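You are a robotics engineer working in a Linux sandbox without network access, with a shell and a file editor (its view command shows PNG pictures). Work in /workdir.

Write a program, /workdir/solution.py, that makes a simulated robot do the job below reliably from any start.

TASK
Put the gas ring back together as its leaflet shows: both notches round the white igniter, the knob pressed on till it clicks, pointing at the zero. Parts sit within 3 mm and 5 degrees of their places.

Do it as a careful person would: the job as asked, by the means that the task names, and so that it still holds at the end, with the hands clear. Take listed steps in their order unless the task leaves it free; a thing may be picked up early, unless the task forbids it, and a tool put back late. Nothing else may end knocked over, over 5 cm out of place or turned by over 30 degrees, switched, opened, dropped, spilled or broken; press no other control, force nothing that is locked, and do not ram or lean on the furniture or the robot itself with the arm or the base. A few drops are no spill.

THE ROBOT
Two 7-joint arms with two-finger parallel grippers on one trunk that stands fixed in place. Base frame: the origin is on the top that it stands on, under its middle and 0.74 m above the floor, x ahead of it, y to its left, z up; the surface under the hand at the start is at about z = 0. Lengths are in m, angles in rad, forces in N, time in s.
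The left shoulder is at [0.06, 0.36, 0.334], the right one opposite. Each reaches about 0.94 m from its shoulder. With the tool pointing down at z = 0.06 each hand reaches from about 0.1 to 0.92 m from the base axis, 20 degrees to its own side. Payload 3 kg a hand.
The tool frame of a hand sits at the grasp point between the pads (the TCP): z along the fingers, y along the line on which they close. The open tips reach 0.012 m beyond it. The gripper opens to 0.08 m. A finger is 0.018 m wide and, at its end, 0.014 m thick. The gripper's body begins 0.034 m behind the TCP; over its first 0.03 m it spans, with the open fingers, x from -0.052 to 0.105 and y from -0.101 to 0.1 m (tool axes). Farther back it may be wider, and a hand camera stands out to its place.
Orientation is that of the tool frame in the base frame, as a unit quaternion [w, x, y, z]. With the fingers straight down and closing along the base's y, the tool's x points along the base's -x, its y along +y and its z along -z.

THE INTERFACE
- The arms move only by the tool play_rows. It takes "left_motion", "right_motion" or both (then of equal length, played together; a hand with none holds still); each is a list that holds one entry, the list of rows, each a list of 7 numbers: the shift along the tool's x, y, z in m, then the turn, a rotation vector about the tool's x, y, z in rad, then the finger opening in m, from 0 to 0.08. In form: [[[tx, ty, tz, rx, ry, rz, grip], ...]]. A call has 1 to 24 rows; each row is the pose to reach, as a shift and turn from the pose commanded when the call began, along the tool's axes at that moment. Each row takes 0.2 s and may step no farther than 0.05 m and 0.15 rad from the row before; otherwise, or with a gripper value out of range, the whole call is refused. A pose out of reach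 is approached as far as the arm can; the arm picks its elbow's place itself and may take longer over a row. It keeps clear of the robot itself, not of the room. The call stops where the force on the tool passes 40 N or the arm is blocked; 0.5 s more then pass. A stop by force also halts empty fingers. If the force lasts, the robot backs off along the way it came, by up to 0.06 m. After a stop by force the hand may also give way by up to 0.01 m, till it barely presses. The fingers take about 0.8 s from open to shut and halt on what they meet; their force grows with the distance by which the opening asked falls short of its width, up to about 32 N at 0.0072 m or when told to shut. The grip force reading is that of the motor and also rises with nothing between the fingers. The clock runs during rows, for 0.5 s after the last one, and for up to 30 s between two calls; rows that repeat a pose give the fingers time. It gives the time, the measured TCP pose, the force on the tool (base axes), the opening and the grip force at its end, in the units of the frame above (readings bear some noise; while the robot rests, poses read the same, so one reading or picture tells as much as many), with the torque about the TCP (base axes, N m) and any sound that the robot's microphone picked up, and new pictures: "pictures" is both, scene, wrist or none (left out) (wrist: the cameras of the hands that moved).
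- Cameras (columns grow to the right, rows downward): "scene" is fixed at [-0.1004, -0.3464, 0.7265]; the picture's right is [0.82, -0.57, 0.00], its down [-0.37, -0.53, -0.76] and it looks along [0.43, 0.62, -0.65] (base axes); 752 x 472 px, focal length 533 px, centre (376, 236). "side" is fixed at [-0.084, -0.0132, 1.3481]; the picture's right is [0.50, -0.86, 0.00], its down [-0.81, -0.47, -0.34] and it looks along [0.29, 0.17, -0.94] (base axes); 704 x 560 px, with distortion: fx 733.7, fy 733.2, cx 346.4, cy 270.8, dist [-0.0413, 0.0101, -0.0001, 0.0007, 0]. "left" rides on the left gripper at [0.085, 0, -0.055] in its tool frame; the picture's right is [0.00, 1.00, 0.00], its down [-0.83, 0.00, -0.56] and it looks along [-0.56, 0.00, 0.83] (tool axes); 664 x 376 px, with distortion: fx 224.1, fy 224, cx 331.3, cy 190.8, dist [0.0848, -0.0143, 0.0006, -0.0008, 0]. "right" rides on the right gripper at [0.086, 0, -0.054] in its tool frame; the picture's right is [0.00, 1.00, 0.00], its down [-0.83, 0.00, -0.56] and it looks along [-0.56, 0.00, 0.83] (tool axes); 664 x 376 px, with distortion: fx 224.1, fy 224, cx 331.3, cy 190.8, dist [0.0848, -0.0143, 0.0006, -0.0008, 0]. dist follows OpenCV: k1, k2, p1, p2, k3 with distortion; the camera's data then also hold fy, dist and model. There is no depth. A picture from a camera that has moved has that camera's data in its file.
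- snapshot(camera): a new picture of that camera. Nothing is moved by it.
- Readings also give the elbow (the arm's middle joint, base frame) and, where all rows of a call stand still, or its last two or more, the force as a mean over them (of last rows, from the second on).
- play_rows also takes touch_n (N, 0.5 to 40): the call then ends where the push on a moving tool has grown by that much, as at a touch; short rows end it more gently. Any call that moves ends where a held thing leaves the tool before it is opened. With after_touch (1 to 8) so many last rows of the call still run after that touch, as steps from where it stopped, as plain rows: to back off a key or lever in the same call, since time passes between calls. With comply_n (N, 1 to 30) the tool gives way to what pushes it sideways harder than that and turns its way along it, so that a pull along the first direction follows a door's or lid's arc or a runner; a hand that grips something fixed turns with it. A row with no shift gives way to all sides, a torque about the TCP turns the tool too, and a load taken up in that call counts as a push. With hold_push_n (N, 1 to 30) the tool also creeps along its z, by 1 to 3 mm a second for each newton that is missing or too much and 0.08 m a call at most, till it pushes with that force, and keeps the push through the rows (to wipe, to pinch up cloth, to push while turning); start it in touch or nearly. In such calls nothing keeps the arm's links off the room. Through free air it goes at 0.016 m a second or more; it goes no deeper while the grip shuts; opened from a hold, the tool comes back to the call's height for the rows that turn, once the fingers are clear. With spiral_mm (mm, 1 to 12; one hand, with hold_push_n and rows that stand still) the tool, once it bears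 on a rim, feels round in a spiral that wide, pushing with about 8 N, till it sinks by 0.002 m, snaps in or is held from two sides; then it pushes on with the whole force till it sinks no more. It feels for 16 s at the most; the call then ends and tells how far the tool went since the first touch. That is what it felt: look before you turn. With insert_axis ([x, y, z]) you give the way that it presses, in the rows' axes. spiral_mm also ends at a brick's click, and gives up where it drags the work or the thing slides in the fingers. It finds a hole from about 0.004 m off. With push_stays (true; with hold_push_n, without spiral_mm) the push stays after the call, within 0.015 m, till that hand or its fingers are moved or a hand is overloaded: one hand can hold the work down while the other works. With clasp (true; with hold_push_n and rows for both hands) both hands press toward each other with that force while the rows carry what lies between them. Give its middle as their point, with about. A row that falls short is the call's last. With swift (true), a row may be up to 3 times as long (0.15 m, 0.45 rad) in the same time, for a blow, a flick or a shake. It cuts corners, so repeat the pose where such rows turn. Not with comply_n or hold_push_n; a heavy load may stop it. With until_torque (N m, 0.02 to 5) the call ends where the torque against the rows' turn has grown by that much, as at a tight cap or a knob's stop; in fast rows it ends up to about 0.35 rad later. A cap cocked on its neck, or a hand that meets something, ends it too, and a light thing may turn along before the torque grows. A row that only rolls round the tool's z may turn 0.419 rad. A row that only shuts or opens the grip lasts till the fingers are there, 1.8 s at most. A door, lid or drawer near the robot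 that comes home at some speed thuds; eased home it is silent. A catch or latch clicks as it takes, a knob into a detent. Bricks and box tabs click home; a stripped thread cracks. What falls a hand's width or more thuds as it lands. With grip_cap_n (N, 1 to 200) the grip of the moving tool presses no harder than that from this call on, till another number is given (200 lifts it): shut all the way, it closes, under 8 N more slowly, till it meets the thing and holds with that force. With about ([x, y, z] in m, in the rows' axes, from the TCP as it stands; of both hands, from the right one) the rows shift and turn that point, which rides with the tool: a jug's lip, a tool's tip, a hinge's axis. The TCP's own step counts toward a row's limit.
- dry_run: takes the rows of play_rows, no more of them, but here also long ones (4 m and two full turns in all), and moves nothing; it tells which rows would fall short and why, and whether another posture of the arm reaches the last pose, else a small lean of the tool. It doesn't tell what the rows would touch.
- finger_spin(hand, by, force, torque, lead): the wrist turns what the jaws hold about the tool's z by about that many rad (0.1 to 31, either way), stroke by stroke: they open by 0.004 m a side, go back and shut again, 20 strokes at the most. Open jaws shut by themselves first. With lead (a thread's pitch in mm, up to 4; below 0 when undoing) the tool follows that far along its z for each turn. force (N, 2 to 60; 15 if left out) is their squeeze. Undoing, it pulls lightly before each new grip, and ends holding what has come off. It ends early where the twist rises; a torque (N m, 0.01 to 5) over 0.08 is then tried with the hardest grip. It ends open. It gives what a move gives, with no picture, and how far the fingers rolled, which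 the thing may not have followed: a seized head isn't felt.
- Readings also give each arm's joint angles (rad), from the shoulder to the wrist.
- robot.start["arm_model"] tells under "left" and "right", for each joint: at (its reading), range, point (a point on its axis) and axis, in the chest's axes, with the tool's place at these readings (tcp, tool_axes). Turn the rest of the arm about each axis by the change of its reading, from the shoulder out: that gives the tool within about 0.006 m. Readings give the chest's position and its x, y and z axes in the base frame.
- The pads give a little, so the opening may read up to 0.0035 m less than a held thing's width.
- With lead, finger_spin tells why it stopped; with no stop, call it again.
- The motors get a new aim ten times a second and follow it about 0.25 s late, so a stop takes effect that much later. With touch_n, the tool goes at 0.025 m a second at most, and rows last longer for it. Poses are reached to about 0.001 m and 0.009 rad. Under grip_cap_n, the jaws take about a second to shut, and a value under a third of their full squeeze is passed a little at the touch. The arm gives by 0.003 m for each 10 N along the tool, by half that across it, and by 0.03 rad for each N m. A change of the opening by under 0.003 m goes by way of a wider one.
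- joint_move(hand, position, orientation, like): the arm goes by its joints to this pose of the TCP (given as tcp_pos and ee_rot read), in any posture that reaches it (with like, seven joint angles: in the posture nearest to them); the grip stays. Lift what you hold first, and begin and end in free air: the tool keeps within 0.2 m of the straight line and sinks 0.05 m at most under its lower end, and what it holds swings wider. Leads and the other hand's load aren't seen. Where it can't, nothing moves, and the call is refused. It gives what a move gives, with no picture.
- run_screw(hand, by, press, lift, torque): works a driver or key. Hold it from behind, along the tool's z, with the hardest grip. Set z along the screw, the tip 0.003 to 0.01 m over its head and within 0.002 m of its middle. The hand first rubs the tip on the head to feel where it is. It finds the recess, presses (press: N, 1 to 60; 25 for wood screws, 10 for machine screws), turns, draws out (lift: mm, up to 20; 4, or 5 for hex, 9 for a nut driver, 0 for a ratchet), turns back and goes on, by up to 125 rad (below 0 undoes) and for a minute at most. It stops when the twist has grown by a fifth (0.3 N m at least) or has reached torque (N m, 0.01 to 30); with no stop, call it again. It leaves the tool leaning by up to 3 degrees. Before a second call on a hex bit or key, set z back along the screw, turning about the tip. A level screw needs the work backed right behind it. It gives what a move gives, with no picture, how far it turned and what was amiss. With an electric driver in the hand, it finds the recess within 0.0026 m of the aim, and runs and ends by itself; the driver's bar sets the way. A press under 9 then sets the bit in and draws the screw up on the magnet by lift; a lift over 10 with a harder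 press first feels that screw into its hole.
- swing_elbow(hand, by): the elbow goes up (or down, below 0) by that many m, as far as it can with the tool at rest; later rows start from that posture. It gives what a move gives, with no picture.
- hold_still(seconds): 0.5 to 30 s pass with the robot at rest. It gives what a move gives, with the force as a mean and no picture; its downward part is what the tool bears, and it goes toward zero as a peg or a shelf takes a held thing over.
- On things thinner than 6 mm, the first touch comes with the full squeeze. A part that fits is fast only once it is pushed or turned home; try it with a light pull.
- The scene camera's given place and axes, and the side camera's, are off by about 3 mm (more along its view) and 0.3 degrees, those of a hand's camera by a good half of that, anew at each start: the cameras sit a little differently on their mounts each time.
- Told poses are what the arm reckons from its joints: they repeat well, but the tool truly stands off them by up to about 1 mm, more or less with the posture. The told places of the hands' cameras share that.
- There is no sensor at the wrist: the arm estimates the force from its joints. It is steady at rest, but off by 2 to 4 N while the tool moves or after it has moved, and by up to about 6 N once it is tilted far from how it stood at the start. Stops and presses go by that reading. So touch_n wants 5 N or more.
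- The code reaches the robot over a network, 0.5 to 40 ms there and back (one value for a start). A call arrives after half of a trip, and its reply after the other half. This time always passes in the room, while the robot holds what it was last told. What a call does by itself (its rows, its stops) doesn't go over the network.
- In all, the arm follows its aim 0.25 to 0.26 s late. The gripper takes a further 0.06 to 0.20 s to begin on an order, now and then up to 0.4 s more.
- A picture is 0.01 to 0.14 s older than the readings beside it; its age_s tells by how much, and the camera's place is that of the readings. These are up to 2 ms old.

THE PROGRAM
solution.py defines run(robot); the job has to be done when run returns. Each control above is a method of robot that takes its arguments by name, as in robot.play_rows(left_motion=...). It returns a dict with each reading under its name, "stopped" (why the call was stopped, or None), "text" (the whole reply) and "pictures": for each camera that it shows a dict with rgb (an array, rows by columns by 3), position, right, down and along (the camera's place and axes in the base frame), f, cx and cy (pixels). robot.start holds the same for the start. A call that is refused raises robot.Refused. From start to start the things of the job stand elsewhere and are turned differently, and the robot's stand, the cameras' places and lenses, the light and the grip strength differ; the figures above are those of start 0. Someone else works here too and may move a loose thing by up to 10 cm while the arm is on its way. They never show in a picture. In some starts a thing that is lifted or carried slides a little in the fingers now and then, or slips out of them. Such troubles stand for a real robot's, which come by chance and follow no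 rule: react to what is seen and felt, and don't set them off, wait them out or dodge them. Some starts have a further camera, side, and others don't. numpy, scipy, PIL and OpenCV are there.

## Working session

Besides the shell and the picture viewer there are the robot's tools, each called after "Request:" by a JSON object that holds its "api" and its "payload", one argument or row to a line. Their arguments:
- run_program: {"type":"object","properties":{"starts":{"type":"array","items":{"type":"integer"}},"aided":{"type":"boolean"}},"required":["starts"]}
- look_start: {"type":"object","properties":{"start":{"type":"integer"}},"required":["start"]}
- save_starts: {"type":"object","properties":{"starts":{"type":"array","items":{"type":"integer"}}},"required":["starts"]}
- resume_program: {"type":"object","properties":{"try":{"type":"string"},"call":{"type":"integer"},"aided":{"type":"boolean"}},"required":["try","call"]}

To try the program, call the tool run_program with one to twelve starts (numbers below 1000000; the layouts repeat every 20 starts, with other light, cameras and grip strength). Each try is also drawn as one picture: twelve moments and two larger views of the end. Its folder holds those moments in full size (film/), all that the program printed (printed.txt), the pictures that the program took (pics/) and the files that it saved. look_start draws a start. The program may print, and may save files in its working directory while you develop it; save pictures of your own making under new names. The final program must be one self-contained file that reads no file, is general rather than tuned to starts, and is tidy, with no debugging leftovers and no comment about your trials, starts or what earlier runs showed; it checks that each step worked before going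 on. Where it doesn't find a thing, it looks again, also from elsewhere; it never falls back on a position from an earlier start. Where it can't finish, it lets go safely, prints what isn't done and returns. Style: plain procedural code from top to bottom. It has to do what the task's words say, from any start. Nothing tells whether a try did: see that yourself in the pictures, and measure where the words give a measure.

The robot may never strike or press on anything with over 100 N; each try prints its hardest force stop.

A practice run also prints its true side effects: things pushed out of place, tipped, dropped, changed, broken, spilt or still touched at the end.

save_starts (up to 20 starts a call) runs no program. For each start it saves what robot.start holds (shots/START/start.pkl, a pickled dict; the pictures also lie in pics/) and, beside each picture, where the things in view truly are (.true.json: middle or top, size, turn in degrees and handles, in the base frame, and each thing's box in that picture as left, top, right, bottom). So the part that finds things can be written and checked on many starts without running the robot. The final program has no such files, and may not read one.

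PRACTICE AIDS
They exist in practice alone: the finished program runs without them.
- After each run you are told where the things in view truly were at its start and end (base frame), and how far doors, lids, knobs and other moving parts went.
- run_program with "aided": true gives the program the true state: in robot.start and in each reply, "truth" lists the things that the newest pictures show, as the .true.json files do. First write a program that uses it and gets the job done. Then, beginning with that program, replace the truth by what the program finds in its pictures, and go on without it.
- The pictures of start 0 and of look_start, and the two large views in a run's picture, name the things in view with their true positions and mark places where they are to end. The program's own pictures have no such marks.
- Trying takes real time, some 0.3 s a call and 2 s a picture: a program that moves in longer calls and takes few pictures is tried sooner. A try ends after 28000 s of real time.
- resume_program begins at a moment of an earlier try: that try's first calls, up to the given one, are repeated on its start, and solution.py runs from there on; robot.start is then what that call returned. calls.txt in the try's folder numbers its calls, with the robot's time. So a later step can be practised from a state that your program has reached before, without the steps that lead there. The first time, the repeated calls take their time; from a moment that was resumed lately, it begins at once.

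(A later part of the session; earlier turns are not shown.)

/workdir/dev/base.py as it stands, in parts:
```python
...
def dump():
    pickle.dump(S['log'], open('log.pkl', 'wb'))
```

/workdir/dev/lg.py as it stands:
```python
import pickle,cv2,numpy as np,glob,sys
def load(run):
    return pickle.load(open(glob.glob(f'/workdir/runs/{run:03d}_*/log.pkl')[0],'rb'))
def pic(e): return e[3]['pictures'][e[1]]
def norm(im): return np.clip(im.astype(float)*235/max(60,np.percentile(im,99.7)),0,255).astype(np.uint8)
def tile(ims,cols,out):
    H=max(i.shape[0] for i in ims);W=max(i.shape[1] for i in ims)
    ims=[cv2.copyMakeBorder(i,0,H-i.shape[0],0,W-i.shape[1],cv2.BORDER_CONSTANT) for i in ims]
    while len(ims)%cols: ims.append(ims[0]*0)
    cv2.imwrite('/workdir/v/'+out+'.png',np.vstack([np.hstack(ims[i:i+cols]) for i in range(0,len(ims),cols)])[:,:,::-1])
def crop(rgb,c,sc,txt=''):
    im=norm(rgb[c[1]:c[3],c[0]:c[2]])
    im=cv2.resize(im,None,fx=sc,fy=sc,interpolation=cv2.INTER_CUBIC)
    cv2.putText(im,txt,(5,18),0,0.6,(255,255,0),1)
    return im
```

Request:
{"api": "run_program", "payload": {
  "starts": [14],
  "aided": true
}}

```text
start 14: the program ran to its end; ended at 207 s after 169 calls; force stops 0; side effects: none; picture: runs/005_start14/film.png
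truly, at the start (base frame, m): drip pan middle [0.206, -0.244, 0.007], turned 27.0 degrees; burner crown middle [0.444, 0.193, 0.011], turned 86.0 degrees; burner cap middle [0.53, 0.364, 0.007], turned 162.0 degrees; pan support middle [0.093, 0.182, 0.025], turned 178.0 degrees; coffee pot star middle [0.399, -0.18, 0.006], turned 123.0 degrees; knob collar middle [0.389, -0.311, 0.004], turned 42.0 degrees; gas knob middle [0.469, -0.313, 0.011], turned -115.0 degrees; saucer rack leaflet middle [0.63, -0.65, 0.133], turned -90.0 degrees; tall peg middle [0.414, -0.437, 0.062], turned 90.0 degrees; short peg middle [0.414, -0.393, 0.041], turned 90.0 degrees; gas ring leaflet middle [0.624, 0.001, 0.133], turned -89.0 degrees; tall peg middle [0.37, -0.393, 0.062], turned 90.0 degrees; short peg middle [0.37, -0.437, 0.041], turned 90.0 degrees; short peg middle [0.326, -0.393, 0.041], turned 90.0 degrees; short peg middle [0.326, -0.437, 0.041], turned 90.0 degrees; peg rail middle [0.463, -0.65, 0.009], turned 90.0 degrees
truly, at the end (base frame, m): drip pan middle [0.206, -0.244, 0.007], turned 27.0 degrees; burner crown middle [0.444, 0.193, 0.011], turned 86.0 degrees; burner cap middle [0.529, 0.364, 0.007], turned 162.0 degrees; pan support middle [0.093, 0.182, 0.025], turned 178.0 degrees; coffee pot star middle [0.399, -0.18, 0.006], turned 123.0 degrees; knob collar middle [0.389, -0.311, 0.004], turned 42.0 degrees; gas knob middle [0.469, -0.313, 0.011], turned -115.0 degrees; gas ring middle [0.346, 0.01, 0.042], turned -90.0 degrees; tall peg middle [0.37, -0.393, 0.062], turned 90.0 degrees; red stone ring middle [0.251, 0.415, 0.006], turned 123.0 degrees; tall peg middle [0.282, -0.393, 0.062], turned 90.0 degrees; short peg middle [0.326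, -0.393, 0.041], turned 90.0 degrees; short peg middle [0.414, -0.393, 0.041], turned 90.0 degrees; short peg middle [0.238, -0.393, 0.041], turned 90.0 degrees; tall peg middle [0.414, -0.437, 0.062], turned 90.0 degrees; grey stone ring middle [0.346, 0.415, 0.006], turned 90.0 degrees
ht hand out of reach, approached as far as the arm can: row 9 (row 9: the arm would meet the robot's body; short by 0.006 m and 0.052 rad)"]
grip 0 0.0571 27.6 [0.1, 0.0, 1.0] None 127.8
[0.8, -0.3, -0.4] [0.07, 0.15, -0.01] [{'name': 'burner crown', 'centre': [0.444, 0.193, 0.191], 'size': [0.057, 0.057, 0.022], 'yaw': 86.0, 'tilt': 0, 'foot_top_z': [0.18, 0.202]}]
burner crown side err [ 0.8 -1.8  1.2] [ 0.8 -1.9  1.2] [ 0.57  0.55 -0.35]
grip 0.08 0.0799 0.1 [0.0, -0.1, 0.2] None 148.8
grip 0 0.0564 27.6 [-1.6, -0.7, -0.1] None 158.8
[0.0, -0.2, -1.6] [0.1, 0.0, 0.03] [{'name': 'burner cap', 'centre': [0.529, 0.363, 0.189], 'size': [0.058, 0.058, 0.014], 'yaw': 162.0, 'tilt': 0, 'foot_top_z': [0.182, 0.196]}]
burner cap side err [ 0.4 -1.7  1. ] [ 0.4 -1.5  1.1] [ 0.72  0.62 -0.13]
grip 0.08 0.0794 0.1 [-0.8, 0.1, -0.3] None 182.5
STOP None ['left hand out of reach, approached as far as the arm can: row 10 (row 10: joint 2, 4 at its end (1 is at the shoulder); short by 0.025 m and 0.105 rad)']
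STOP None ['left hand out of reach, approached as far as the arm can: row 1 (row 1: joint 2, 4 at its end (1 is at the shoulder); short by 0.039 m and 0.105 rad)']
STOP None ['left hand out of reach, approached as far as the arm can: row 1 (row 1: joint 2, 4 at its end (1 is at the shoulder); short by 0.012 m and 0.017 rad)']
grip 0 0.0 19.9 [-0.3, -0.6, -0.3] None 190.4
STOP None ['left hand out of reach, approached as far as the arm can: row 1 (row 1: joint 2, 4 at its end (1 is at the shoulder); short by 0.026 m and 0.105 rad)']
[-0.8, 0.8, -0.2] [-0.03, 0.07, 0.07] [{'name': 'pan support', 'centre': [0.093, 0.182, 0.025], 'size': [0.163, 0.163, 0.05], 'yaw': 178.0, 'tilt': 0, 'foot_top_z': [0.0, 0.05]}]
pan support side err [ 0.6 -0.   1.7] [ 0.4 -0.   1.2] [ 0.68  0.59 -0.24]
STOP None ['left hand out of reach, approached as far as the arm can: row 6 (row 6: joint 2, 4 at its end (1 is at the shoulder); short by 0.022 m and 0.0 rad)']
STOP None ['left hand out of reach, approached as far as the arm can: row 1 (row 1: joint 2, 4 at its end (1 is at the shoulder); short by 0.042 m and 0.0 rad)']
STOP None ['left hand out of reach, approached as far as the arm can: row 1 (row 1: joint 2, 4 at its end (1 is at the shoulder); short by 0.008 m and 0.0 rad)']
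grip 0.03 0.03 0.1 [-1.7, 1.5, -1.3] None 206.1
STOP None ['left hand out of reach, approached as far as the arm can: row 1 (row 1: joint 2, 4 at its end (1 is at the shoulder); short by 0.026 m and 0.0 rad)']
```

```bash
cd /workdir/dev; head -n 22 ../runs/005_start14/printed.txt | cut -c1-420; python3 - <<'E'
from lg import *
L=load(5)
for i,e in enumerate(L): print(i,e[0],e[2]['left_joint angles'],e[2]['right_joint angles']) if 'above' in e[0] else None
I=[i for i,e in enumerate(L) if ('side' in e[0] or 'under' in e[0]) and 'pan' not in e[0]]
tile([crop(pic(L[i])['rgb'],(252,100,412,260) if 'star' not in L[i][0] else (212,60,452,300),3 if 'star' not in L[i][0] else 2,str(i)+L[i][0]) for i in I if 'knob side' not in L[i][0]],4,'a')
E
```

```text
{'stopped': None, 'text': "left hand would fall short: row 1, 2 (row 1: the arm would meet the robot's body; short by 0.067 m and 0.0 rad; no clear posture reaches the last pose from here)", 'left hand would fall short': "row 1, 2 (row 1: the arm would meet the robot's body; short by 0.067 m and 0.0 rad; no clear posture reaches the last pose from here)", 'truth': [{'name': 'drip pan', 'centre': [0.206, -0.244, 0.007
{'stopped': None, 'text': 'every row is in reach', 'every row is in reach': '', 'truth': [{'name': 'drip pan', 'centre': [0.206, -0.244, 0.007], 'size': [0.124, 0.124, 0.013], 'yaw': 27.0, 'tilt': 0, 'foot_top_z': [0.0, 0.013]}, {'name': 'burner crown', 'centre': [0.444, 0.193, 0.011], 'size': [0.057, 0.057, 0.022], 'yaw': 86.0, 'tilt': 0, 'foot_top_z': [0.0, 0.022]}, {'name': 'burner cap', 'centre': [0.53, 0.364, 0.
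grip 0 0.0353 27.4 [0.6, 1.6, -0.1] None 18.6
[-1.2, 0.5, 0.9] [-0.14, -0.11, 0.0] [{'name': 'gas knob', 'centre': [0.469, -0.312, 0.195], 'size': [0.036, 0.036, 0.022], 'yaw': -115.0, 'tilt': 0, 'foot_top_z': [0.184, 0.206]}]
gas knob side err [-0.2  0.1 -0.9] [-0.1  0.4 -0.8] [ 0.08 -0.19 -0.18]
grip 0.06 0.0602 0.2 [-1.3, 0.9, -0.4] None 49.6
grip 0 0.0454 27.6 [-1.9, 0.7, 2.2] None 62.6
[-1.5, 1.7, -1.5] [-0.2, -0.26, 0.02] [{'name': 'coffee pot star', 'centre': [0.399, -0.181, 0.192], 'size': [0.104, 0.104, 0.012], 'yaw': 123.0, 'tilt': 0, 'foot_top_z': [0.186, 0.198]}]
coffee pot star side err [-0.1  0.1 -0.8] [-0.1  0.4 -0.8] [ 0.08 -0.19 -0.18]
grip 0.07 0.0703 0.1 [-0.6, -1.8, -1.1] None 89.3
STOP None ['right hand out of reach, approached as far as the arm can: row 4 (row 4: joint 2, 4 at its end (1 is at the shoulder); short by 0.007 m and 0.017 rad)']
STOP None ['right hand out of reach, approached as far as the arm can: row 1 (row 1: joint 2, 4 at its end (1 is at the shoulder); short by 0.029 m and 0.0 rad)']
STOP None ['right hand out of reach, approached as far as the arm can: row 1 (row 1: joint 2, 4 at its end (1 is at the shoulder); short by 0.008 m and 0.0 rad)']
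grip 0 0.0 20.0 [-1.9, 1.8, 0.3] None 96.8
STOP None ['right hand out of reach, approached as far as the arm can: row 1 (row 1: joint 2, 4 at its end (1 is at the shoulder); short by 0.01 m and 0.0 rad)']
[-2.8, 1.0, 0.0] [0.02, -0.36, 0.15] [{'name': 'drip pan', 'centre': [0.206, -0.244, 0.007], 'size': [0.124, 0.124, 0.013], 'yaw': 27.0, 'tilt': 0, 'foot_top_z': [0.0, 0.013]}]
drip pan side err [ 0.6  0.5 -0.7] [ 0.5  0.5 -0.7] [ 0.08 -0.19 -0.18]
STOP None ['right hand out of reach, approached as far as the arm can: row 2 (row 2: joint 2, 4 at its end (1 is at the shoulder); short by 0.042 m and 0.0 rad)']
STOP None ['right hand out of reach, approached as far as the arm can: row 2 (row 2: joint 2, 4 at its end (1 is at the shoulder); short by 0.011 m and 0.0 rad)']
grip 0.03 0.03 0.0 [-3.0, 1.8, 0.5] None 109.6
STOP None ["right hand out of reach, approached as far as the arm can: row 9 (row 9: the arm would meet the robot's body; short by 0.006 m and 0.052 rad)"]
grip 0 0.0571 27.6 [0.1, 0.0, 1.0] None 127.8
0 gas knob above [0.525, -0.726, -0.464, 2.936, 0.88, 0.918, -1.998] [-0.274, 0.166, 0.351, 2.679, -0.171, 0.312, 1.801]
6 coffee pot star above [0.634, -0.679, -0.401, 2.92, 1.011, 0.831, -2.005] [-0.63, 0.227, 0.984, 2.737, -0.611, 0.337, -0.438]
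13 drip pan above [0.627, -0.681, -0.396, 2.922, 1.012, 0.834, -2.005] [-0.489, -1.724, 1.292, 3.03, 1.302, 1.759, -1.943]
17 burner crown above [-0.133, 0.178, 0.49, 2.656, -0.267, 0.339, -0.97] [-0.707, -0.792, 0.651, 2.866, 1.351, 1.634, -2.292]
23 burner cap above [-0.534, 0.297, 0.475, 2.485, -0.339, 0.412, 0.232] [-0.635, -0.829, 0.728, 2.866, 1.468, 1.597, -2.22]
29 pan support above [-0.511, -1.719, 1.253, 3.035, 1.271, 1.752, -1.555] [-0.637, -0.831, 0.73, 2.868, 1.47, 1.597, -2.222]
```

View /workdir/v/a.png

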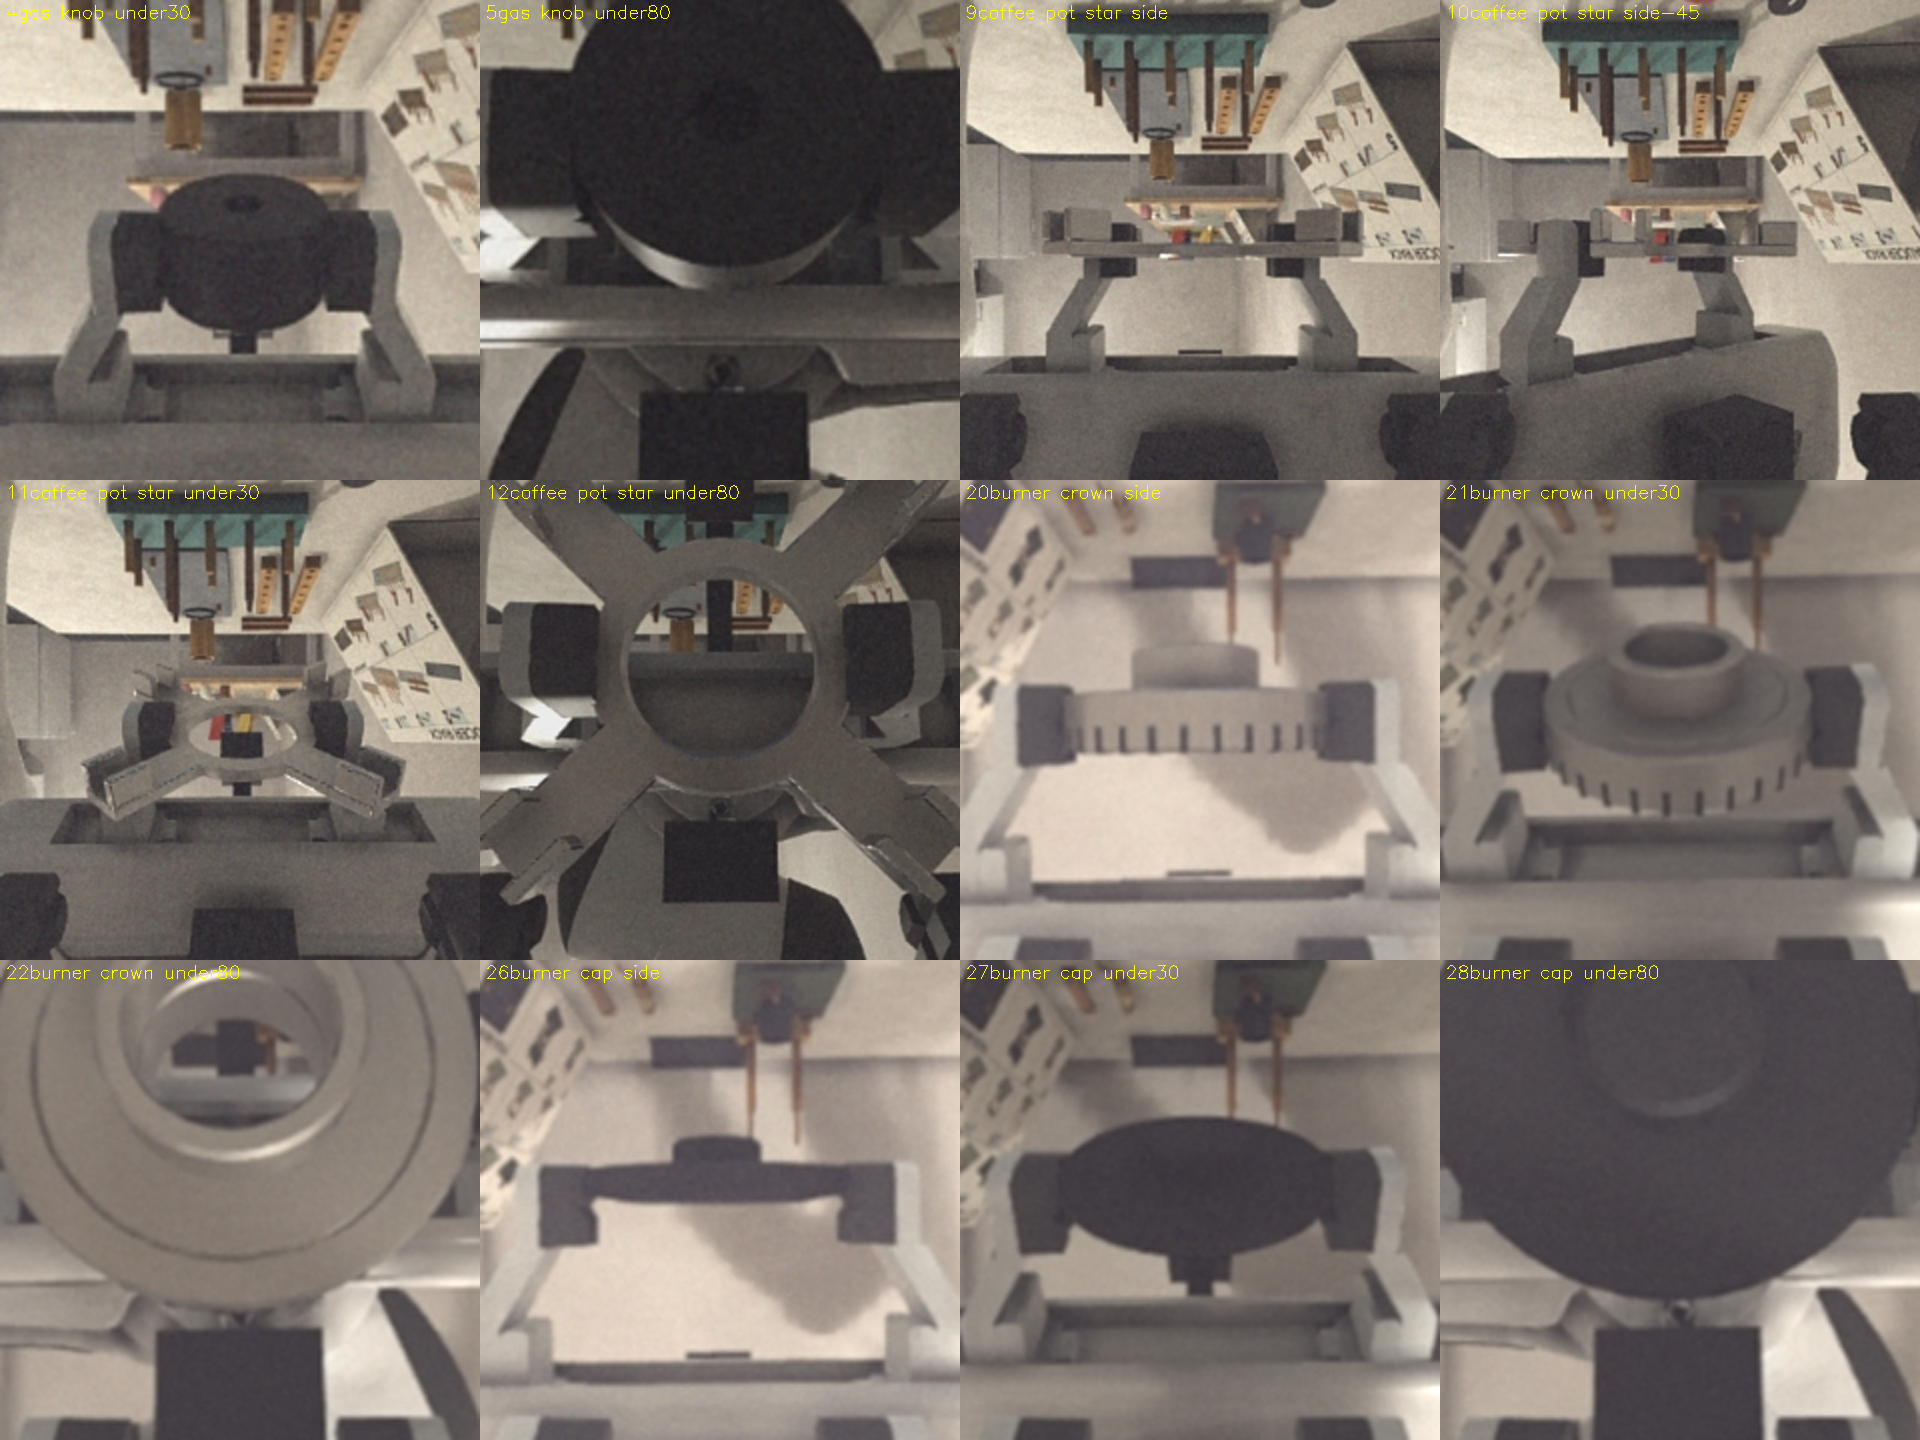

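```bash
cd /workdir/dev; cat > geo.py <<'E'
import numpy as np, cv2
from scipy.spatial.transform import Rotation as Rot
from scipy.optimize import least_squares
from lg import *
def camof(p, off=None):
    R=np.array([p['right'],p['down'],p['along']],float).T
    u,_,vt=np.linalg.svd(R);R=u@vt
    c=np.array(p['position'],float)
    if off is not None:
        c=c+R@off[:3];R=R@Rot.from_rotvec(off[3:]).as_matrix()
    return dict(R=R,c=c,f=np.array([p['f'],p.get('fy',p['f'])]),pp=np.array([p['cx'],p['cy']]),dist=np.array(p.get('dist',np.zeros(5))),rgb=p['rgb'])
def project(cam,P):
    q=(P-cam['c'])@cam['R'];z=np.maximum(q[...,2],1e-3)
    x,y=q[...,0]/z,q[...,1]/z
    k1,k2,p1,p2,k3=cam['dist'];r2=np.minimum(x*x+y*y,4)
    g=1+r2*(k1+r2*(k2+r2*k3))
    return np.stack([x*g+2*p1*x*y+p2*(r2+2*x*x),y*g+p1*(r2+2*y*y)+2*p2*x*y],-1)*cam['f']+cam['pp']
def ortho(cam,c,z,half,res):
    g=np.arange(-half,half+1e-9,res)
    X,Y=np.meshgrid(c[0]+g,c[1]-g)
    uv=project(cam,np.stack([X,Y,X*0+z],-1)).astype(np.float32)
    return cv2.remap(cam['rgb'],uv[...,0],uv[...,1],cv2.INTER_CUBIC)
def grid(im,half,res,step=0.01):
    im=norm(im).copy();n=im.shape[0]
    for v in np.arange(-half,half+1e-9,step):
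        for w in np.arange(-half,half+1e-9,step):
            cv2.circle(im,(int(round((v+half)/res)),int(round((w+half)/res))),2 if abs(v)+abs(w)<1e-6 else 0,(255,0,0),-1)
    return im
E
python3 - <<'E'
from geo import *
import pickle
for s in range(20):
    st=pickle.load(open(f'../shots/{s}/start.pkl','rb'))
    o=[]
    for h in ('left','right'):
        p=st['pictures'][h];q=st[h+'_ee_rot'];R=Rot.from_quat([*q[1:],q[0]]).as_matrix()
        o+=[(R.T@(p['position']-st[h+'_tcp_pos'])*1000).round(1),(R.T@p['along']).round(3)]
    print(s,*o,p['f'],p['cx'],p['cy'],p['dist'][:2],p['rgb'].shape,p['model'],st['pictures']['scene']['rgb'].shape,st['arm_model']['left']['point'][0])
L3=load(3);L4=load(4)
ims=[grid(ortho(camof(pic(L3[7])),(0.34,0.01),0.05,0.15,0.0003),0.15,0.0003),grid(ortho(camof(pic(L4[43])),(0.093,0.182),0.05,0.1,0.0002),0.1,0.0002)]
tile(ims,2,'a')
E
```

```text
0 [ 84.7   0.4 -55.1] [-0.563 -0.001  0.826] [ 85.    0.6 -54.8] [-0.563 -0.001  0.827] 224.1 331.3 190.8 [ 0.0848 -0.0143] (376, 664, 3) radial (472, 752, 3) [0.06, 0.36, 0.0]
1 [ 85.7  -0.4 -55.1] [-0.562 -0.     0.827] [ 85.8  -0.4 -55.1] [-0.562 -0.     0.827] 224.1 331.3 190.8 [ 0.0848 -0.0143] (376, 664, 3) radial (472, 752, 3) [0.06, 0.36, 0.0]
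2 [ 85.5   0.  -55.4] [-0.563  0.001  0.826] [ 85.7  -0.4 -55.3] [-0.563  0.002  0.826] 224.1 331.3 190.8 [ 0.0848 -0.0143] (376, 664, 3) radial (472, 752, 3) [0.06, 0.36, 0.0]
3 [ 85.6  -0.2 -55.5] [-0.561  0.002  0.828] [ 85.9  -0.6 -54.9] [-0.562  0.001  0.827] 224.1 331.3 190.8 [ 0.0848 -0.0143] (376, 664, 3) radial (472, 752, 3) [0.06, 0.36, 0.0]
4 [ 85.3   0.4 -55.3] [-0.563 -0.001  0.826] [ 85.1   0.8 -55. ] [-0.562 -0.002  0.827] 224.1 331.3 190.8 [ 0.0848 -0.0143] (376, 664, 3) radial (472, 752, 3) [0.06, 0.36, 0.0]
5 [ 84.5  -0.4 -55.3] [-0.561  0.     0.828] [ 83.8  -0.5 -55.1] [-0.563  0.     0.827] 224.1 331.3 190.8 [ 0.0848 -0.0143] (376, 664, 3) radial (472, 752, 3) [0.06, 0.36, 0.0]
6 [ 84.7  -0.2 -55.1] [-0.562  0.001  0.827] [ 84.5  -0.3 -55. ] [-0.562  0.001  0.827] 224.1 331.3 190.8 [ 0.0848 -0.0143] (376, 664, 3) radial (472, 752, 3) [0.06, 0.36, 0.0]
7 [ 85.1   0.3 -55.2] [-0.562 -0.     0.827] [ 85.3   1.  -55.1] [-0.562 -0.001  0.827] 224.1 331.3 190.8 [ 0.0848 -0.0143] (376, 664, 3) radial (472, 752, 3) [0.06, 0.36, 0.0]
8 [ 84.9   0.1 -54.9] [-0.564  0.001  0.826] [ 84.8   0.6 -54.9] [-0.564 -0.     0.826] 224.1 331.3 190.8 [ 0.0848 -0.0143] (376, 664, 3) radial (472, 752, 3) [0.06, 0.36, 0.0]
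9 [ 85.    0.1 -55. ] [-0.563  0.002  0.827] [ 84.9   0.6 -55. ] [-0.562  0.001  0.827] 224.1 331.3 190.8 [ 0.0848 -0.0143] (376, 664, 3) radial (472, 752, 3) [0.06, 0.36, 0.0]
10 [ 85.4  -0.4 -55.4] [-0.562 -0.     0.828] [ 85.5  -0.2 -55.1] [-0.562 -0.002  0.827] 224.1 331.3 190.8 [ 0.0848 -0.0143] (376, 664, 3) radial (472, 752, 3) [0.06, 0.36, 0.0]
11 [ 84.9  -0.7 -55.3] [-0.562 -0.     0.827] [ 84.7  -0.7 -55.1] [-0.562 -0.001  0.827] 224.1 331.3 190.8 [ 0.0848 -0.0143] (376, 664, 3) radial (472, 752, 3) [0.06, 0.36, 0.0]
12 [ 85.1   0.7 -55.2] [-0.562  0.     0.827] [ 85.3   1.  -55.1] [-0.562  0.002  0.827] 224.1 331.3 190.8 [ 0.0848 -0.0143] (376, 664, 3) radial (472, 752, 3) [0.06, 0.36, 0.0]
13 [ 85.2  -0.2 -55.1] [-0.562 -0.001  0.827] [ 85.3  -0.9 -55. ] [-0.561 -0.001  0.828] 224.1 331.3 190.8 [ 0.0848 -0.0143] (376, 664, 3) radial (472, 752, 3) [0.06, 0.36, 0.0]
14 [ 85.    0.4 -55.1] [-0.562 -0.001  0.827] [ 84.9   0.9 -54.9] [-0.562 -0.001  0.827] 224.1 331.3 190.8 [ 0.0848 -0.0143] (376, 664, 3) radial (472, 752, 3) [0.06, 0.36, 0.0]
15 [ 85.3  -0.4 -55.3] [-0.562 -0.002  0.827] [ 85.9  -0.6 -55. ] [-0.563 -0.002  0.827] 224.1 331.3 190.8 [ 0.0848 -0.0143] (376, 664, 3) radial (472, 752, 3) [0.06, 0.36, 0.0]
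16 [ 84.7   0.9 -55.1] [-0.564 -0.     0.826] [ 84.4   0.7 -55.2] [-0.563  0.     0.827] 224.1 331.3 190.8 [ 0.0848 -0.0143] (376, 664, 3) radial (472, 752, 3) [0.06, 0.36, 0.0]
17 [ 84.7  -0.1 -55. ] [-0.562  0.001  0.827] [ 84.6  -0.3 -54.9] [-0.562 -0.     0.827] 224.1 331.3 190.8 [ 0.0848 -0.0143] (376, 664, 3) radial (472, 752, 3) [0.06, 0.36, 0.0]
18 [ 85.5  -0.5 -55. ] [-0.562  0.     0.827] [ 84.7  -1.1 -55.2] [-0.562  0.     0.827] 224.1 331.3 190.8 [ 0.0848 -0.0143] (376, 664, 3) radial (472, 752, 3) [0.06, 0.36, 0.0]
19 [ 85.6  -0.  -55.3] [-0.563 -0.002  0.826] [ 85.8  -0.  -55.1] [-0.562 -0.002  0.827] 224.1 331.3 190.8 [ 0.0848 -0.0143] (376, 664, 3) radial (472, 752, 3) [0.06, 0.36, 0.0]
```

View /workdir/v/a.png

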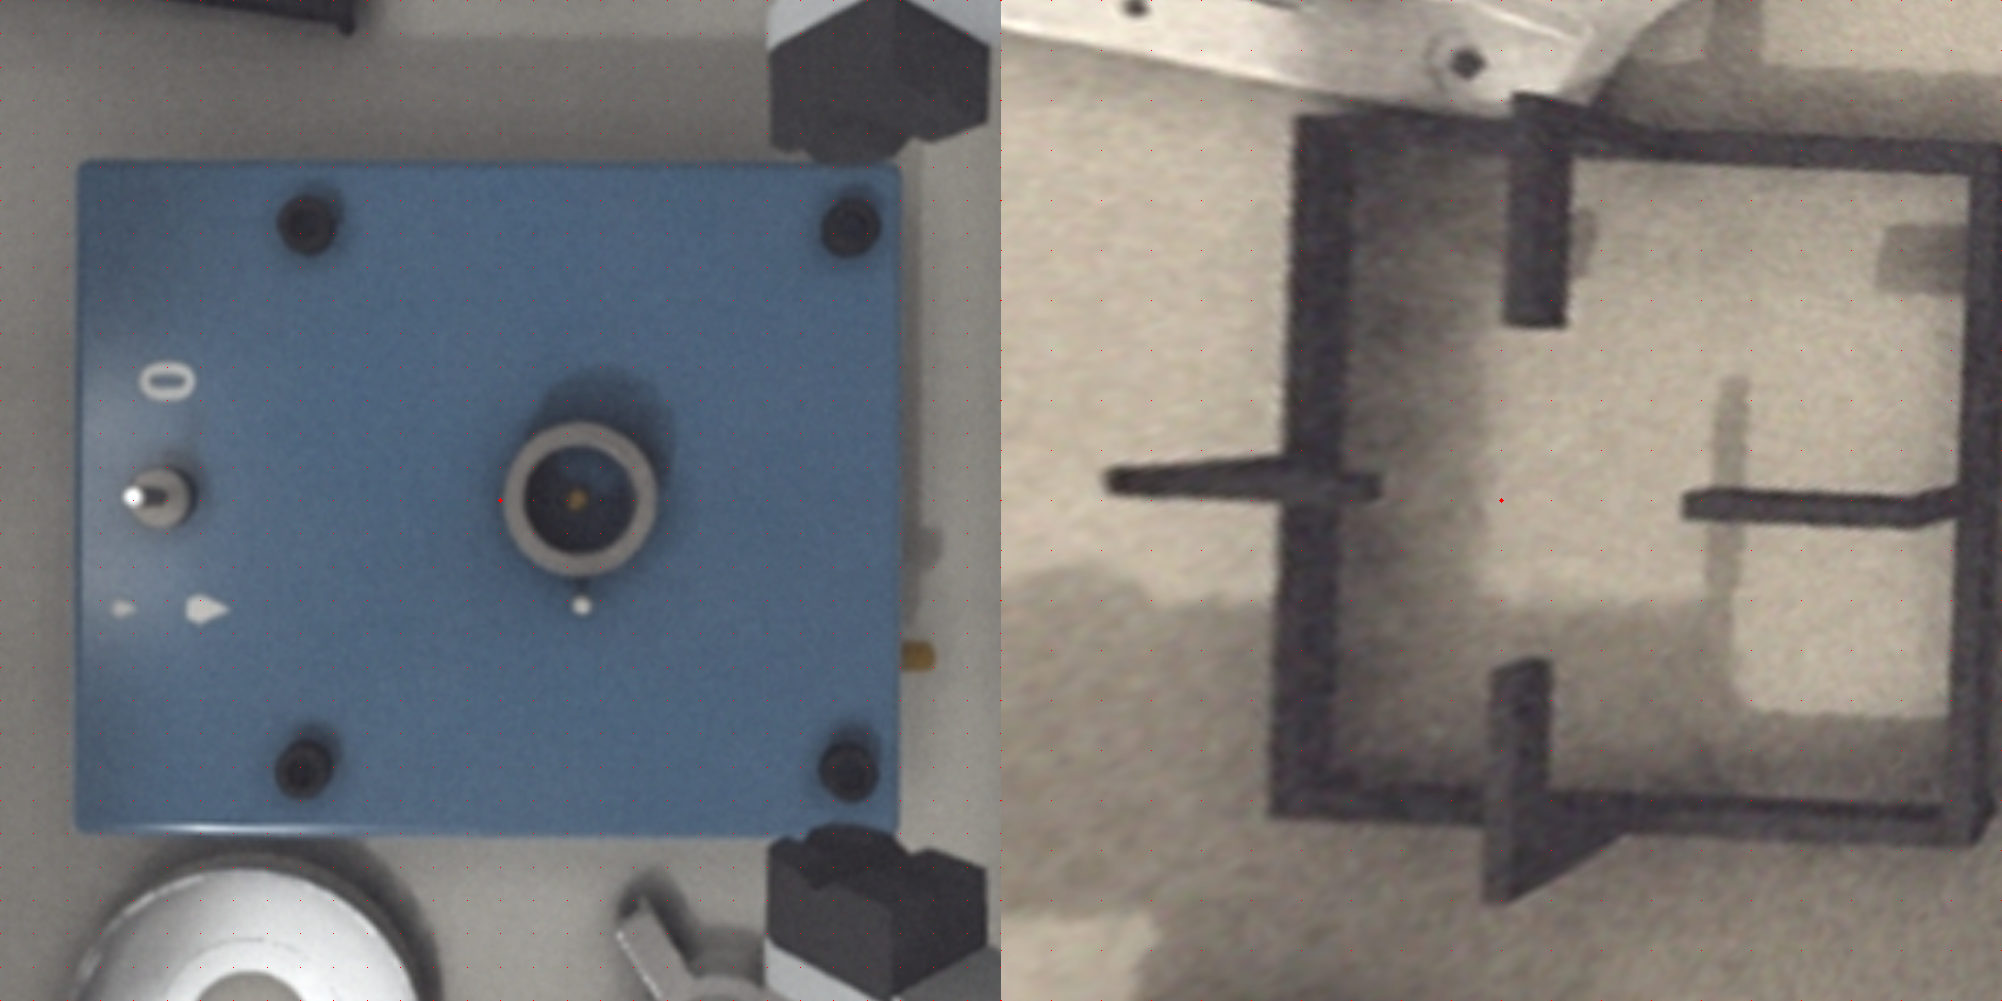

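```bash
cd /workdir/dev; python3 - <<'E'
from geo import *
for run in (3,4):
  L=load(run)
  for e in L[::2]:
    h=e[1];p=pic(e);st=e[2];q=st[h+'_ee_rot'];R=Rot.from_quat([*q[1:],q[0]]).as_matrix()
    cam=camof(p)
    a=np.arcsin(0.5622)
    Rm=np.array([[0,1,0],[-np.cos(a),0,-np.sin(a)],[-np.sin(a),0,np.cos(a)]]).T
    Rt=cam['R']@Rm.T
    print(run,h,st[h+'_tcp_pos'],((p['position']-Rt@[0.085,0,-0.0551]-st[h+'_tcp_pos'])*1000).round(1),(Rot.from_matrix(Rt@R.T).as_rotvec()*1000).round(1),st['chest position'],st['chest axes'][0][1],p['age_s'])
E
```

```text
3 left [0.5024, -0.0304, 0.264] [-0.1  0.7  0.2] [-0.6 -0.4 -1.8] [0.0002, -0.0, 0.3339] 0.0 0.029
3 left [0.6086, -0.0301, 0.237] [-0.3  0.3  0. ] [-0.7 -1.8 -2.1] [0.0002, -0.0, 0.3339] 0.0 0.033
3 left [0.5744, -0.1405, 0.159] [-0.4  0.2 -0. ] [-0.4 -0.5 -0.3] [0.0002, -0.0, 0.3339] 0.0 0.055
3 left [0.5726, 0.0806, 0.1585] [ 0.   0.3 -0. ] [ 0.1  0.  -1.5] [0.0002, -0.0, 0.3339] 0.0001 0.05
3 left [0.4162, 0.0104, 0.1298] [-0.   0.4 -0.1] [-0.7 -1.3 -0.7] [0.0002, -0.0, 0.3339] 0.0 0.05
3 left [0.378, 0.2404, 0.183] [-0.4  0.5  0.2] [-1.2  0.6 -1. ] [0.0002, -0.0, 0.3339] 0.0001 0.051
3 right [0.3695, -0.1995, 0.2074] [-0.5  0.9 -0.1] [-0.5  0.7 -0.9] [0.0002, -0.0, 0.3339] 0.0001 0.052
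3 right [0.4411, -0.1782, 0.0815] [-0.7  1.   0. ] [-0.5  1.5 -0.9] [0.0002, -0.0, 0.3339] 0.0 0.022
4 left [0.36, 0.2068, 0.2999] [-0.   0.8  0.2] [-0.8 -1.3 -0.7] [0.0001, 0.0, 0.3342] 0.0 0.044
4 right [0.4693, -0.3126, 0.0161] [-0.2  0.7 -0.2] [-1.3  1.1  0.9] [0.0001, 0.0, 0.3342] 0.0 0.034
4 left [0.3601, 0.0221, 0.3001] [0.1 0.4 0.4] [-1.4  1.1 -0.5] [0.0001, 0.0, 0.3342] 0.0 0.034
4 left [0.3604, 0.1676, 0.3005] [-0.1  0.2  0.2] [-1.4  0.3 -0.7] [0.0001, 0.0, 0.3342] 0.0001 0.031
4 right [0.3892, -0.3112, 0.0126] [-0.1  0.7  0.1] [-1.1  0.2 -0.2] [0.0001, 0.0, 0.3342] 0.0 0.027
4 left [0.3596, 0.0217, 0.2997] [0.2 0.5 0.3] [-2.4  1.2  1. ] [0.0001, 0.0, 0.3342] 0.0 0.028
4 left [0.3603, 0.1668, 0.2996] [-0.   0.4  0.4] [-1.   1.2 -0.1] [0.0001, 0.0, 0.3342] 0.0 0.043
4 right [0.3902, -0.3053, 0.2001] [-0.2  0.8  0.1] [-0.6 -0.2  0.8] [0.0001, 0.0, 0.3342] 0.0 0.021
4 left [0.3598, 0.0221, 0.3002] [0.1 0.3 0.2] [-0.8  1.2 -0.7] [0.0001, 0.0, 0.3342] 0.0 0.05
4 left [0.3601, 0.168, 0.2997] [-0.   0.4  0.4] [-0.6 -0.5  0.6] [0.0001, 0.0, 0.3342] 0.0001 0.024
4 left [0.4436, 0.1931, 0.0671] [-0.3  0.4  0.2] [-0.8  0.6  1.2] [0.0001, 0.0, 0.3342] 0.0 0.026
4 right [0.3871, -0.2879, 0.2028] [-0.4  0.8  0.1] [-1.5  0.2  1.5] [0.0001, 0.0, 0.3342] 0.0 0.048
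4 right [0.3871, -0.2878, 0.2028] [-0.4  0.8  0.1] [-1.2  0.4  1.7] [0.0001, 0.0, 0.3342] 0.0 0.029
4 left [0.5302, 0.3649, 0.0645] [-0.3  0.3  0.1] [-1.2  0.9  1.4] [0.0001, 0.0, 0.3342] 0.0001 0.024
4 right [0.3867, -0.2833, 0.2037] [0.2 0.6 0.1] [-2.  -2.1  0.4] [0.0001, 0.0, 0.3342] 0.0 0.04
4 right [0.3865, -0.2835, 0.2037] [0.2 0.7 0. ] [-1.  -0.2 -0. ] [0.0001, 0.0, 0.3342] 0.0 0.032
4 left [0.3335, 0.01, 0.2177] [-0.4  0.  -0. ] [-1.  -0.4 -1. ] [0.0001, 0.0, 0.3342] 0.0 0.042
4 left [0.3626, 0.0096, 0.1214] [0.1 0.6 0.2] [-0.9  0.8 -0.7] [-0.0, 0.0, 0.3342] 0.0001 0.02
4 left [0.2933, 0.0093, 0.1016] [-0.1  0.3 -0.1] [ 0.1 -0.6  0.1] [0.0001, 0.0, 0.3342] 0.0 0.05
4 left [0.2973, 0.0101, 0.1] [-0.2  0.5  0.2] [-2.9 -1.3  0.4] [0.0001, 0.0, 0.3342] 0.0 0.033
4 left [0.2604, -0.03, 0.102] [0.1 0.4 0.1] [-2.4  0.7 -0.5] [0.0001, 0.0, 0.3342] 0.0 0.035
4 left [0.3876, 0.0569, 0.1251] [-0.4  0.6  0.1] [-2.8 -0.7 -0.1] [0.0001, 0.0, 0.3342] 0.0 0.044
4 left [0.1987, 0.1708, 0.2109] [0.1 0.4 0.1] [-1.5 -0.5  0.8] [0.0001, 0.0, 0.3342] 0.0 0.042
```

```bash
cd /workdir/dev; cat > meas.py <<'E'
from geo import *
import pickle
MM=1e-3
def tube(r_in,r_out,z0,z1,x=0,y=0): return ('tube',np.array([r_in,r_out,z0,z1,x,y])*MM,0)
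def block(x0,x1,y0,y1,z0,z1,turn=0): return ('block',np.array([x0,y0,z0,x1,y1,z1])*MM,np.radians(turn))
def Rz(a): return Rot.from_euler('z',a).as_matrix()
def frame(p,R=np.eye(3)):
    T=np.eye(4);T[:3,:3]=R;T[:3,3]=p;return T
def app(T,P): return P@T[:3,:3].T+T[:3,3]
def hits(solids,o,D,t1=1.0,shrink=0.0002):
    out=np.zeros(len(D),bool)
    D=np.where(np.abs(D)<1e-12,1e-12,D)
    for kind,s,turn in solids:
        if kind=='block':
            R=Rz(turn);oo=o@R;dd=D@R;dd=np.where(np.abs(dd)<1e-12,1e-12,dd)
            a=(s[:3]+shrink-oo)/dd;b=(s[3:]-shrink-oo)/dd
            out|=np.maximum(np.minimum(a,b).max(1),0)<np.minimum(np.maximum(a,b).min(1),t1)
        else:
            a=(s[2]+shrink-o[2])/D[:,2];b=(s[3]-shrink-o[2])/D[:,2]
            oo=o[:2]-s[4:];A=(D[:,:2]**2).sum(1);m=-(D[:,:2]@oo)/A;gap=oo@oo-m*m*A
            w=np.sqrt(np.maximum((s[1]-shrink)**2-gap,0)/A)
            lo=np.maximum(np.maximum(np.minimum(a,b),m-w),0);hi=np.minimum(np.minimum(np.maximum(a,b),m+w),t1)
            wi=np.sqrt(np.maximum((s[0]+shrink*(s[0]>0))**2-gap,0)/A)
            out|=(lo<hi)&((lo<m-wi)|(hi>m+wi))
    return out
def arc(r,z,n,x=0,y=0,a0=0,a1=360):
    a=np.radians(a0+(a1-a0)*(np.arange(n)+.5)/n)
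    return np.c_[np.c_[x+r*np.cos(a),y+r*np.sin(a),a*0+z]*MM,-np.sin(a),np.cos(a),a*0]
def line(p,q,n,turn=0):
    p,q=np.array(p,float),np.array(q,float);t=((np.arange(n)+.5)/n)[:,None];R=Rz(np.radians(turn))
    return np.c_[(p+t*(q-p))@R.T*MM,np.tile(R@(q-p)/np.linalg.norm(q-p),(n,1))]
def fingers(w):
    w=w*500
    return [b for t in (0,180) for b in (block(-10,10,w-2,w+15,-9,13,t),block(-11,11,w+4,w+22,-22,-8,t),block(-12,12,w+5,w+28,-36,-22,t))]+[block(-22,22,-100,100,-70,-33)]
a_=np.arcsin(0.5622)
MOUNT=frame([0.085,0,-0.0551],np.array([[0,1,0],[-np.cos(a_),0,-np.sin(a_)],[-np.sin(a_),0,np.cos(a_)]]).T)
def tool_of(p):
    c=camof(p);return frame(c['c'],c['R'])@np.linalg.inv(MOUNT)
def match(cam,E,solids,T,occ,span,dark):
    P=app(T,E[:,:3]);Ti=np.linalg.inv(T);o=app(Ti,cam['c'])
    ok=~hits(solids,o,E[:,:3]-o)
    for s,To in occ:
        Tj=np.linalg.inv(To);oo=app(Tj,cam['c']);ok&=~hits(s,oo,app(Tj,P)-oo,shrink=0)
    uv=project(cam,P);side=np.cross(E[:,3:],E[:,:3]-o);side/=np.linalg.norm(side,axis=1)[:,None]
    dist=np.linalg.norm(E[:,:3]-o,axis=1)[:,None]
    t=project(cam,app(T,E[:,:3]+1e-4*E[:,3:]))-uv;t/=np.linalg.norm(t,axis=1)[:,None]+1e-12
    n=np.c_[-t[:,1],t[:,0]];n*=np.sign(((project(cam,app(T,E[:,:3]+1e-4*side))-uv)*n).sum(1))[:,None]
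    H,W=cam['rgb'].shape[:2]
    ok&=(uv[:,0]>6)&(uv[:,0]<W-6)&(uv[:,1]>6)&(uv[:,1]<H-6)&(((P-cam['c'])@cam['R'])[:,2]>0.02)
    s=np.arange(-span-.5,span+.51,0.25)
    img=cv2.GaussianBlur(cam['rgb'].astype(np.float32),(0,0),0.6)
    prof=0
    for k in (-1,0,1):
        g=(uv[:,None]+k*t[:,None]+s[None,:,None]*n[:,None]).astype(np.float32)
        prof=prof+cv2.remap(img,g[...,0],g[...,1],cv2.INTER_CUBIC)/3
    G=prof[:,4:]-prof[:,:-4];s=s[2:-2]
    if dark:
        pol=hits(solids,o,E[:,:3]-side*dist*0.002-o,9,0).astype(int)-hits(solids,o,E[:,:3]+side*dist*0.002-o,9,0)
        G=np.maximum(G.mean(2)*pol[:,None],0);ok&=pol!=0
    else: G=np.sqrt((G**2).mean(2)+6*((G-G.mean(2,keepdims=True))**2).mean(2))
    pk=np.zeros_like(G);pk[:,1:-1]=G[:,1:-1]*((G[:,1:-1]>=G[:,:-2])&(G[:,1:-1]>G[:,2:]))
    i=(pk*np.exp(-.5*(s/span/0.8)**2)).argmax(1);r=np.arange(len(i));i=np.clip(i,1,len(s)-2)
    ok&=pk[r,i]>3
    off=s[i]+0.25*0.5*(G[r,i-1]-G[r,i+1])/np.minimum(G[r,i-1]-2*G[r,i]+G[r,i+1],-1e-6)
    return ok,uv+n*np.where(ok,off,0)[:,None],n,np.minimum(pk[r,i]/10,1)
def solve(build,par,free,obs,dark=False,spans=(4,3,2,1.5,1.5),prior={}):
    """obs: list of (picture, width, camkey, posefn(par)); par holds camkey+'0..5' offsets in mm / mrad"""
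    def cam(p,key,par): return camof(p,np.array([par.get(f'{key}{i}',0) for i in range(6)])*MM)
    for k in free: par.setdefault(k,0.)
    p0=dict(par)
    for span in spans:
        E,so=build(par)
        M=[match(cam(p,key,par),E,so,pf(par),[(fingers(w),tool_of(p))] if w is not None else [],span,dark) for p,w,key,pf in obs]
        def res(x):
            q=dict(par);q.update(zip(free,x));E,_=build(q)
            r=[(((project(cam(p,key,q),app(pf(q),E[ok,:3]))-uv[ok])*n[ok]).sum(1))*wt[ok] for (p,w,key,pf),(ok,uv,n,wt) in zip(obs,M)]
            return np.concatenate(r+[[(q[k]-p0[k])*prior.get(k,0.05) for k in free]])
        sol=least_squares(res,[par[k] for k in free],loss='soft_l1',f_scale=0.3)
        par.update(zip(free,sol.x))
    print({k:round(float(par[k]),2) for k in free},'n',len(sol.fun),'med',np.median(np.abs(sol.fun)).round(3))
    return [(cam(p,key,par),app(pf(par),build(par)[0][m[0],:3])) for (p,w,key,pf),m in zip(obs,M)]
def overlay(cam,P,size=600,txt=''):
    uv=project(cam,P);lo=uv.min(0)-8;hi=uv.max(0)+8;c=(lo+hi)/2;sc=size/(hi-lo).max()
    A=np.array([[sc,0,size/2-sc*c[0]],[0,sc,size/2-sc*c[1]]])
    im=norm(cv2.warpAffine(cam['rgb'],A,(size,size),flags=cv2.INTER_CUBIC)).copy()
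    for u in uv: cv2.circle(im,tuple(np.round(A@np.r_[u,1]).astype(int).tolist()),1,(0,255,0),-1)
    cv2.putText(im,txt,(5,18),0,0.6,(255,255,0),1)
    return im
def ck(k): return [f'{k}{i}' for i in range(6)]
def W(e): return e[2][e[1]+'_width']
E
cat > m1.py <<'E'
from meas import *
L3=load(3);L4=load(4)
def stove(q):
    globals().update(q)
    so=[block(-hw,hw,-fr,bk,0,zt),tube(ci,co,zt,zc),tube(0,ri,zt,zi,xi),tube(0,rb,zt,zb,0,-ys),tube(0,3,zt,zs-1,0,-ys),tube(0,rs,zt,zs,0,-ys)]
    E=[line((-hw,-fr+5,ze),(-hw,bk-5,ze),30),line((hw,-fr+5,ze),(hw,bk-5,ze),30),line((-hw+5,-fr,ze),(hw-5,-fr,ze),30),line((-hw+5,bk,ze),(hw-5,bk,ze),30),
       arc(ci,zc,50),arc(co,zc,70),arc(ri,zi,10,xi),arc(rb,zb,30,0,-ys),arc(rs,zs,10,0,-ys)]
    so[0]=block(-hw,hw,-fr,bk,0,min(ze,zt))
    for a in (-1,1):
        for b in (-1,1):
            so.append(tube(0,ro,zt,zo,a*sp,b*sp));E+=[arc(ro,zo,24,a*sp,b*sp),arc(ro,zt,24,a*sp,b*sp)]
    return np.vstack(E),so
par=dict(hw=100,fr=149,bk=96,zt=50,ze=49.5,ci=15.5,co=21.5,zc=68,ri=2.2,zi=78,xi=28.5,rb=8.5,zb=58,ys=123,rs=2.2,zs=83,ro=8.5,zo=57,sp=79,X=363,Y=10,A=0)
pf=lambda q: frame(np.array([q['X'],q['Y'],0])*MM,Rz(-np.pi/2+q['A']*MM))
obs=[(pic(L3[i]),0.08,'a',pf) for i in (7,8,9)]+[(pic(L4[i]),0.08,'b',pf) for i in range(32,43)]
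free=list(par)
solve(stove,par,['X','Y']+ck('a')[:3]+ck('b')[:3],obs,spans=(6,5))
o=solve(stove,par,free+ck('a')+ck('b'),obs,spans=(6,5,4,3,2,1.5,1.5))
pickle.dump(par,open('stove.pkl','wb'))
tile([overlay(*x,480) for x in o[:12]],4,'a')
E
python3 m1.py
```

```text
{'X': 362.1, 'Y': 10.21, 'a0': -0.4, 'a1': -1.28, 'a2': 4.07, 'b0': -0.58, 'b1': -2.05, 'b2': 2.84} n 3787 med 0.962
{'hw': 97.94, 'fr': 146.55, 'bk': 94.28, 'zt': 58.88, 'ze': 57.18, 'ci': 15.22, 'co': 20.89, 'zc': 73.7, 'ri': 2.06, 'zi': 82.58, 'xi': 27.97, 'rb': 8.75, 'zb': 64.11, 'ys': 119.18, 'rs': 1.69, 'zs': 84.24, 'ro': 8.08, 'zo': 58.88, 'sp': 78.06, 'X': 361.97, 'Y': 10.08, 'A': -0.69, 'a0': -0.66, 'a1': -0.4, 'a2': 0.23, 'a3': 0.2, 'a4': 0.77, 'a5': -3.5, 'b0': -1.23, 'b1': -0.45, 'b2': 2.05, 'b3': -4.49, 'b4': 1.79, 'b5': 0.69} n 4185 med 0.279
```

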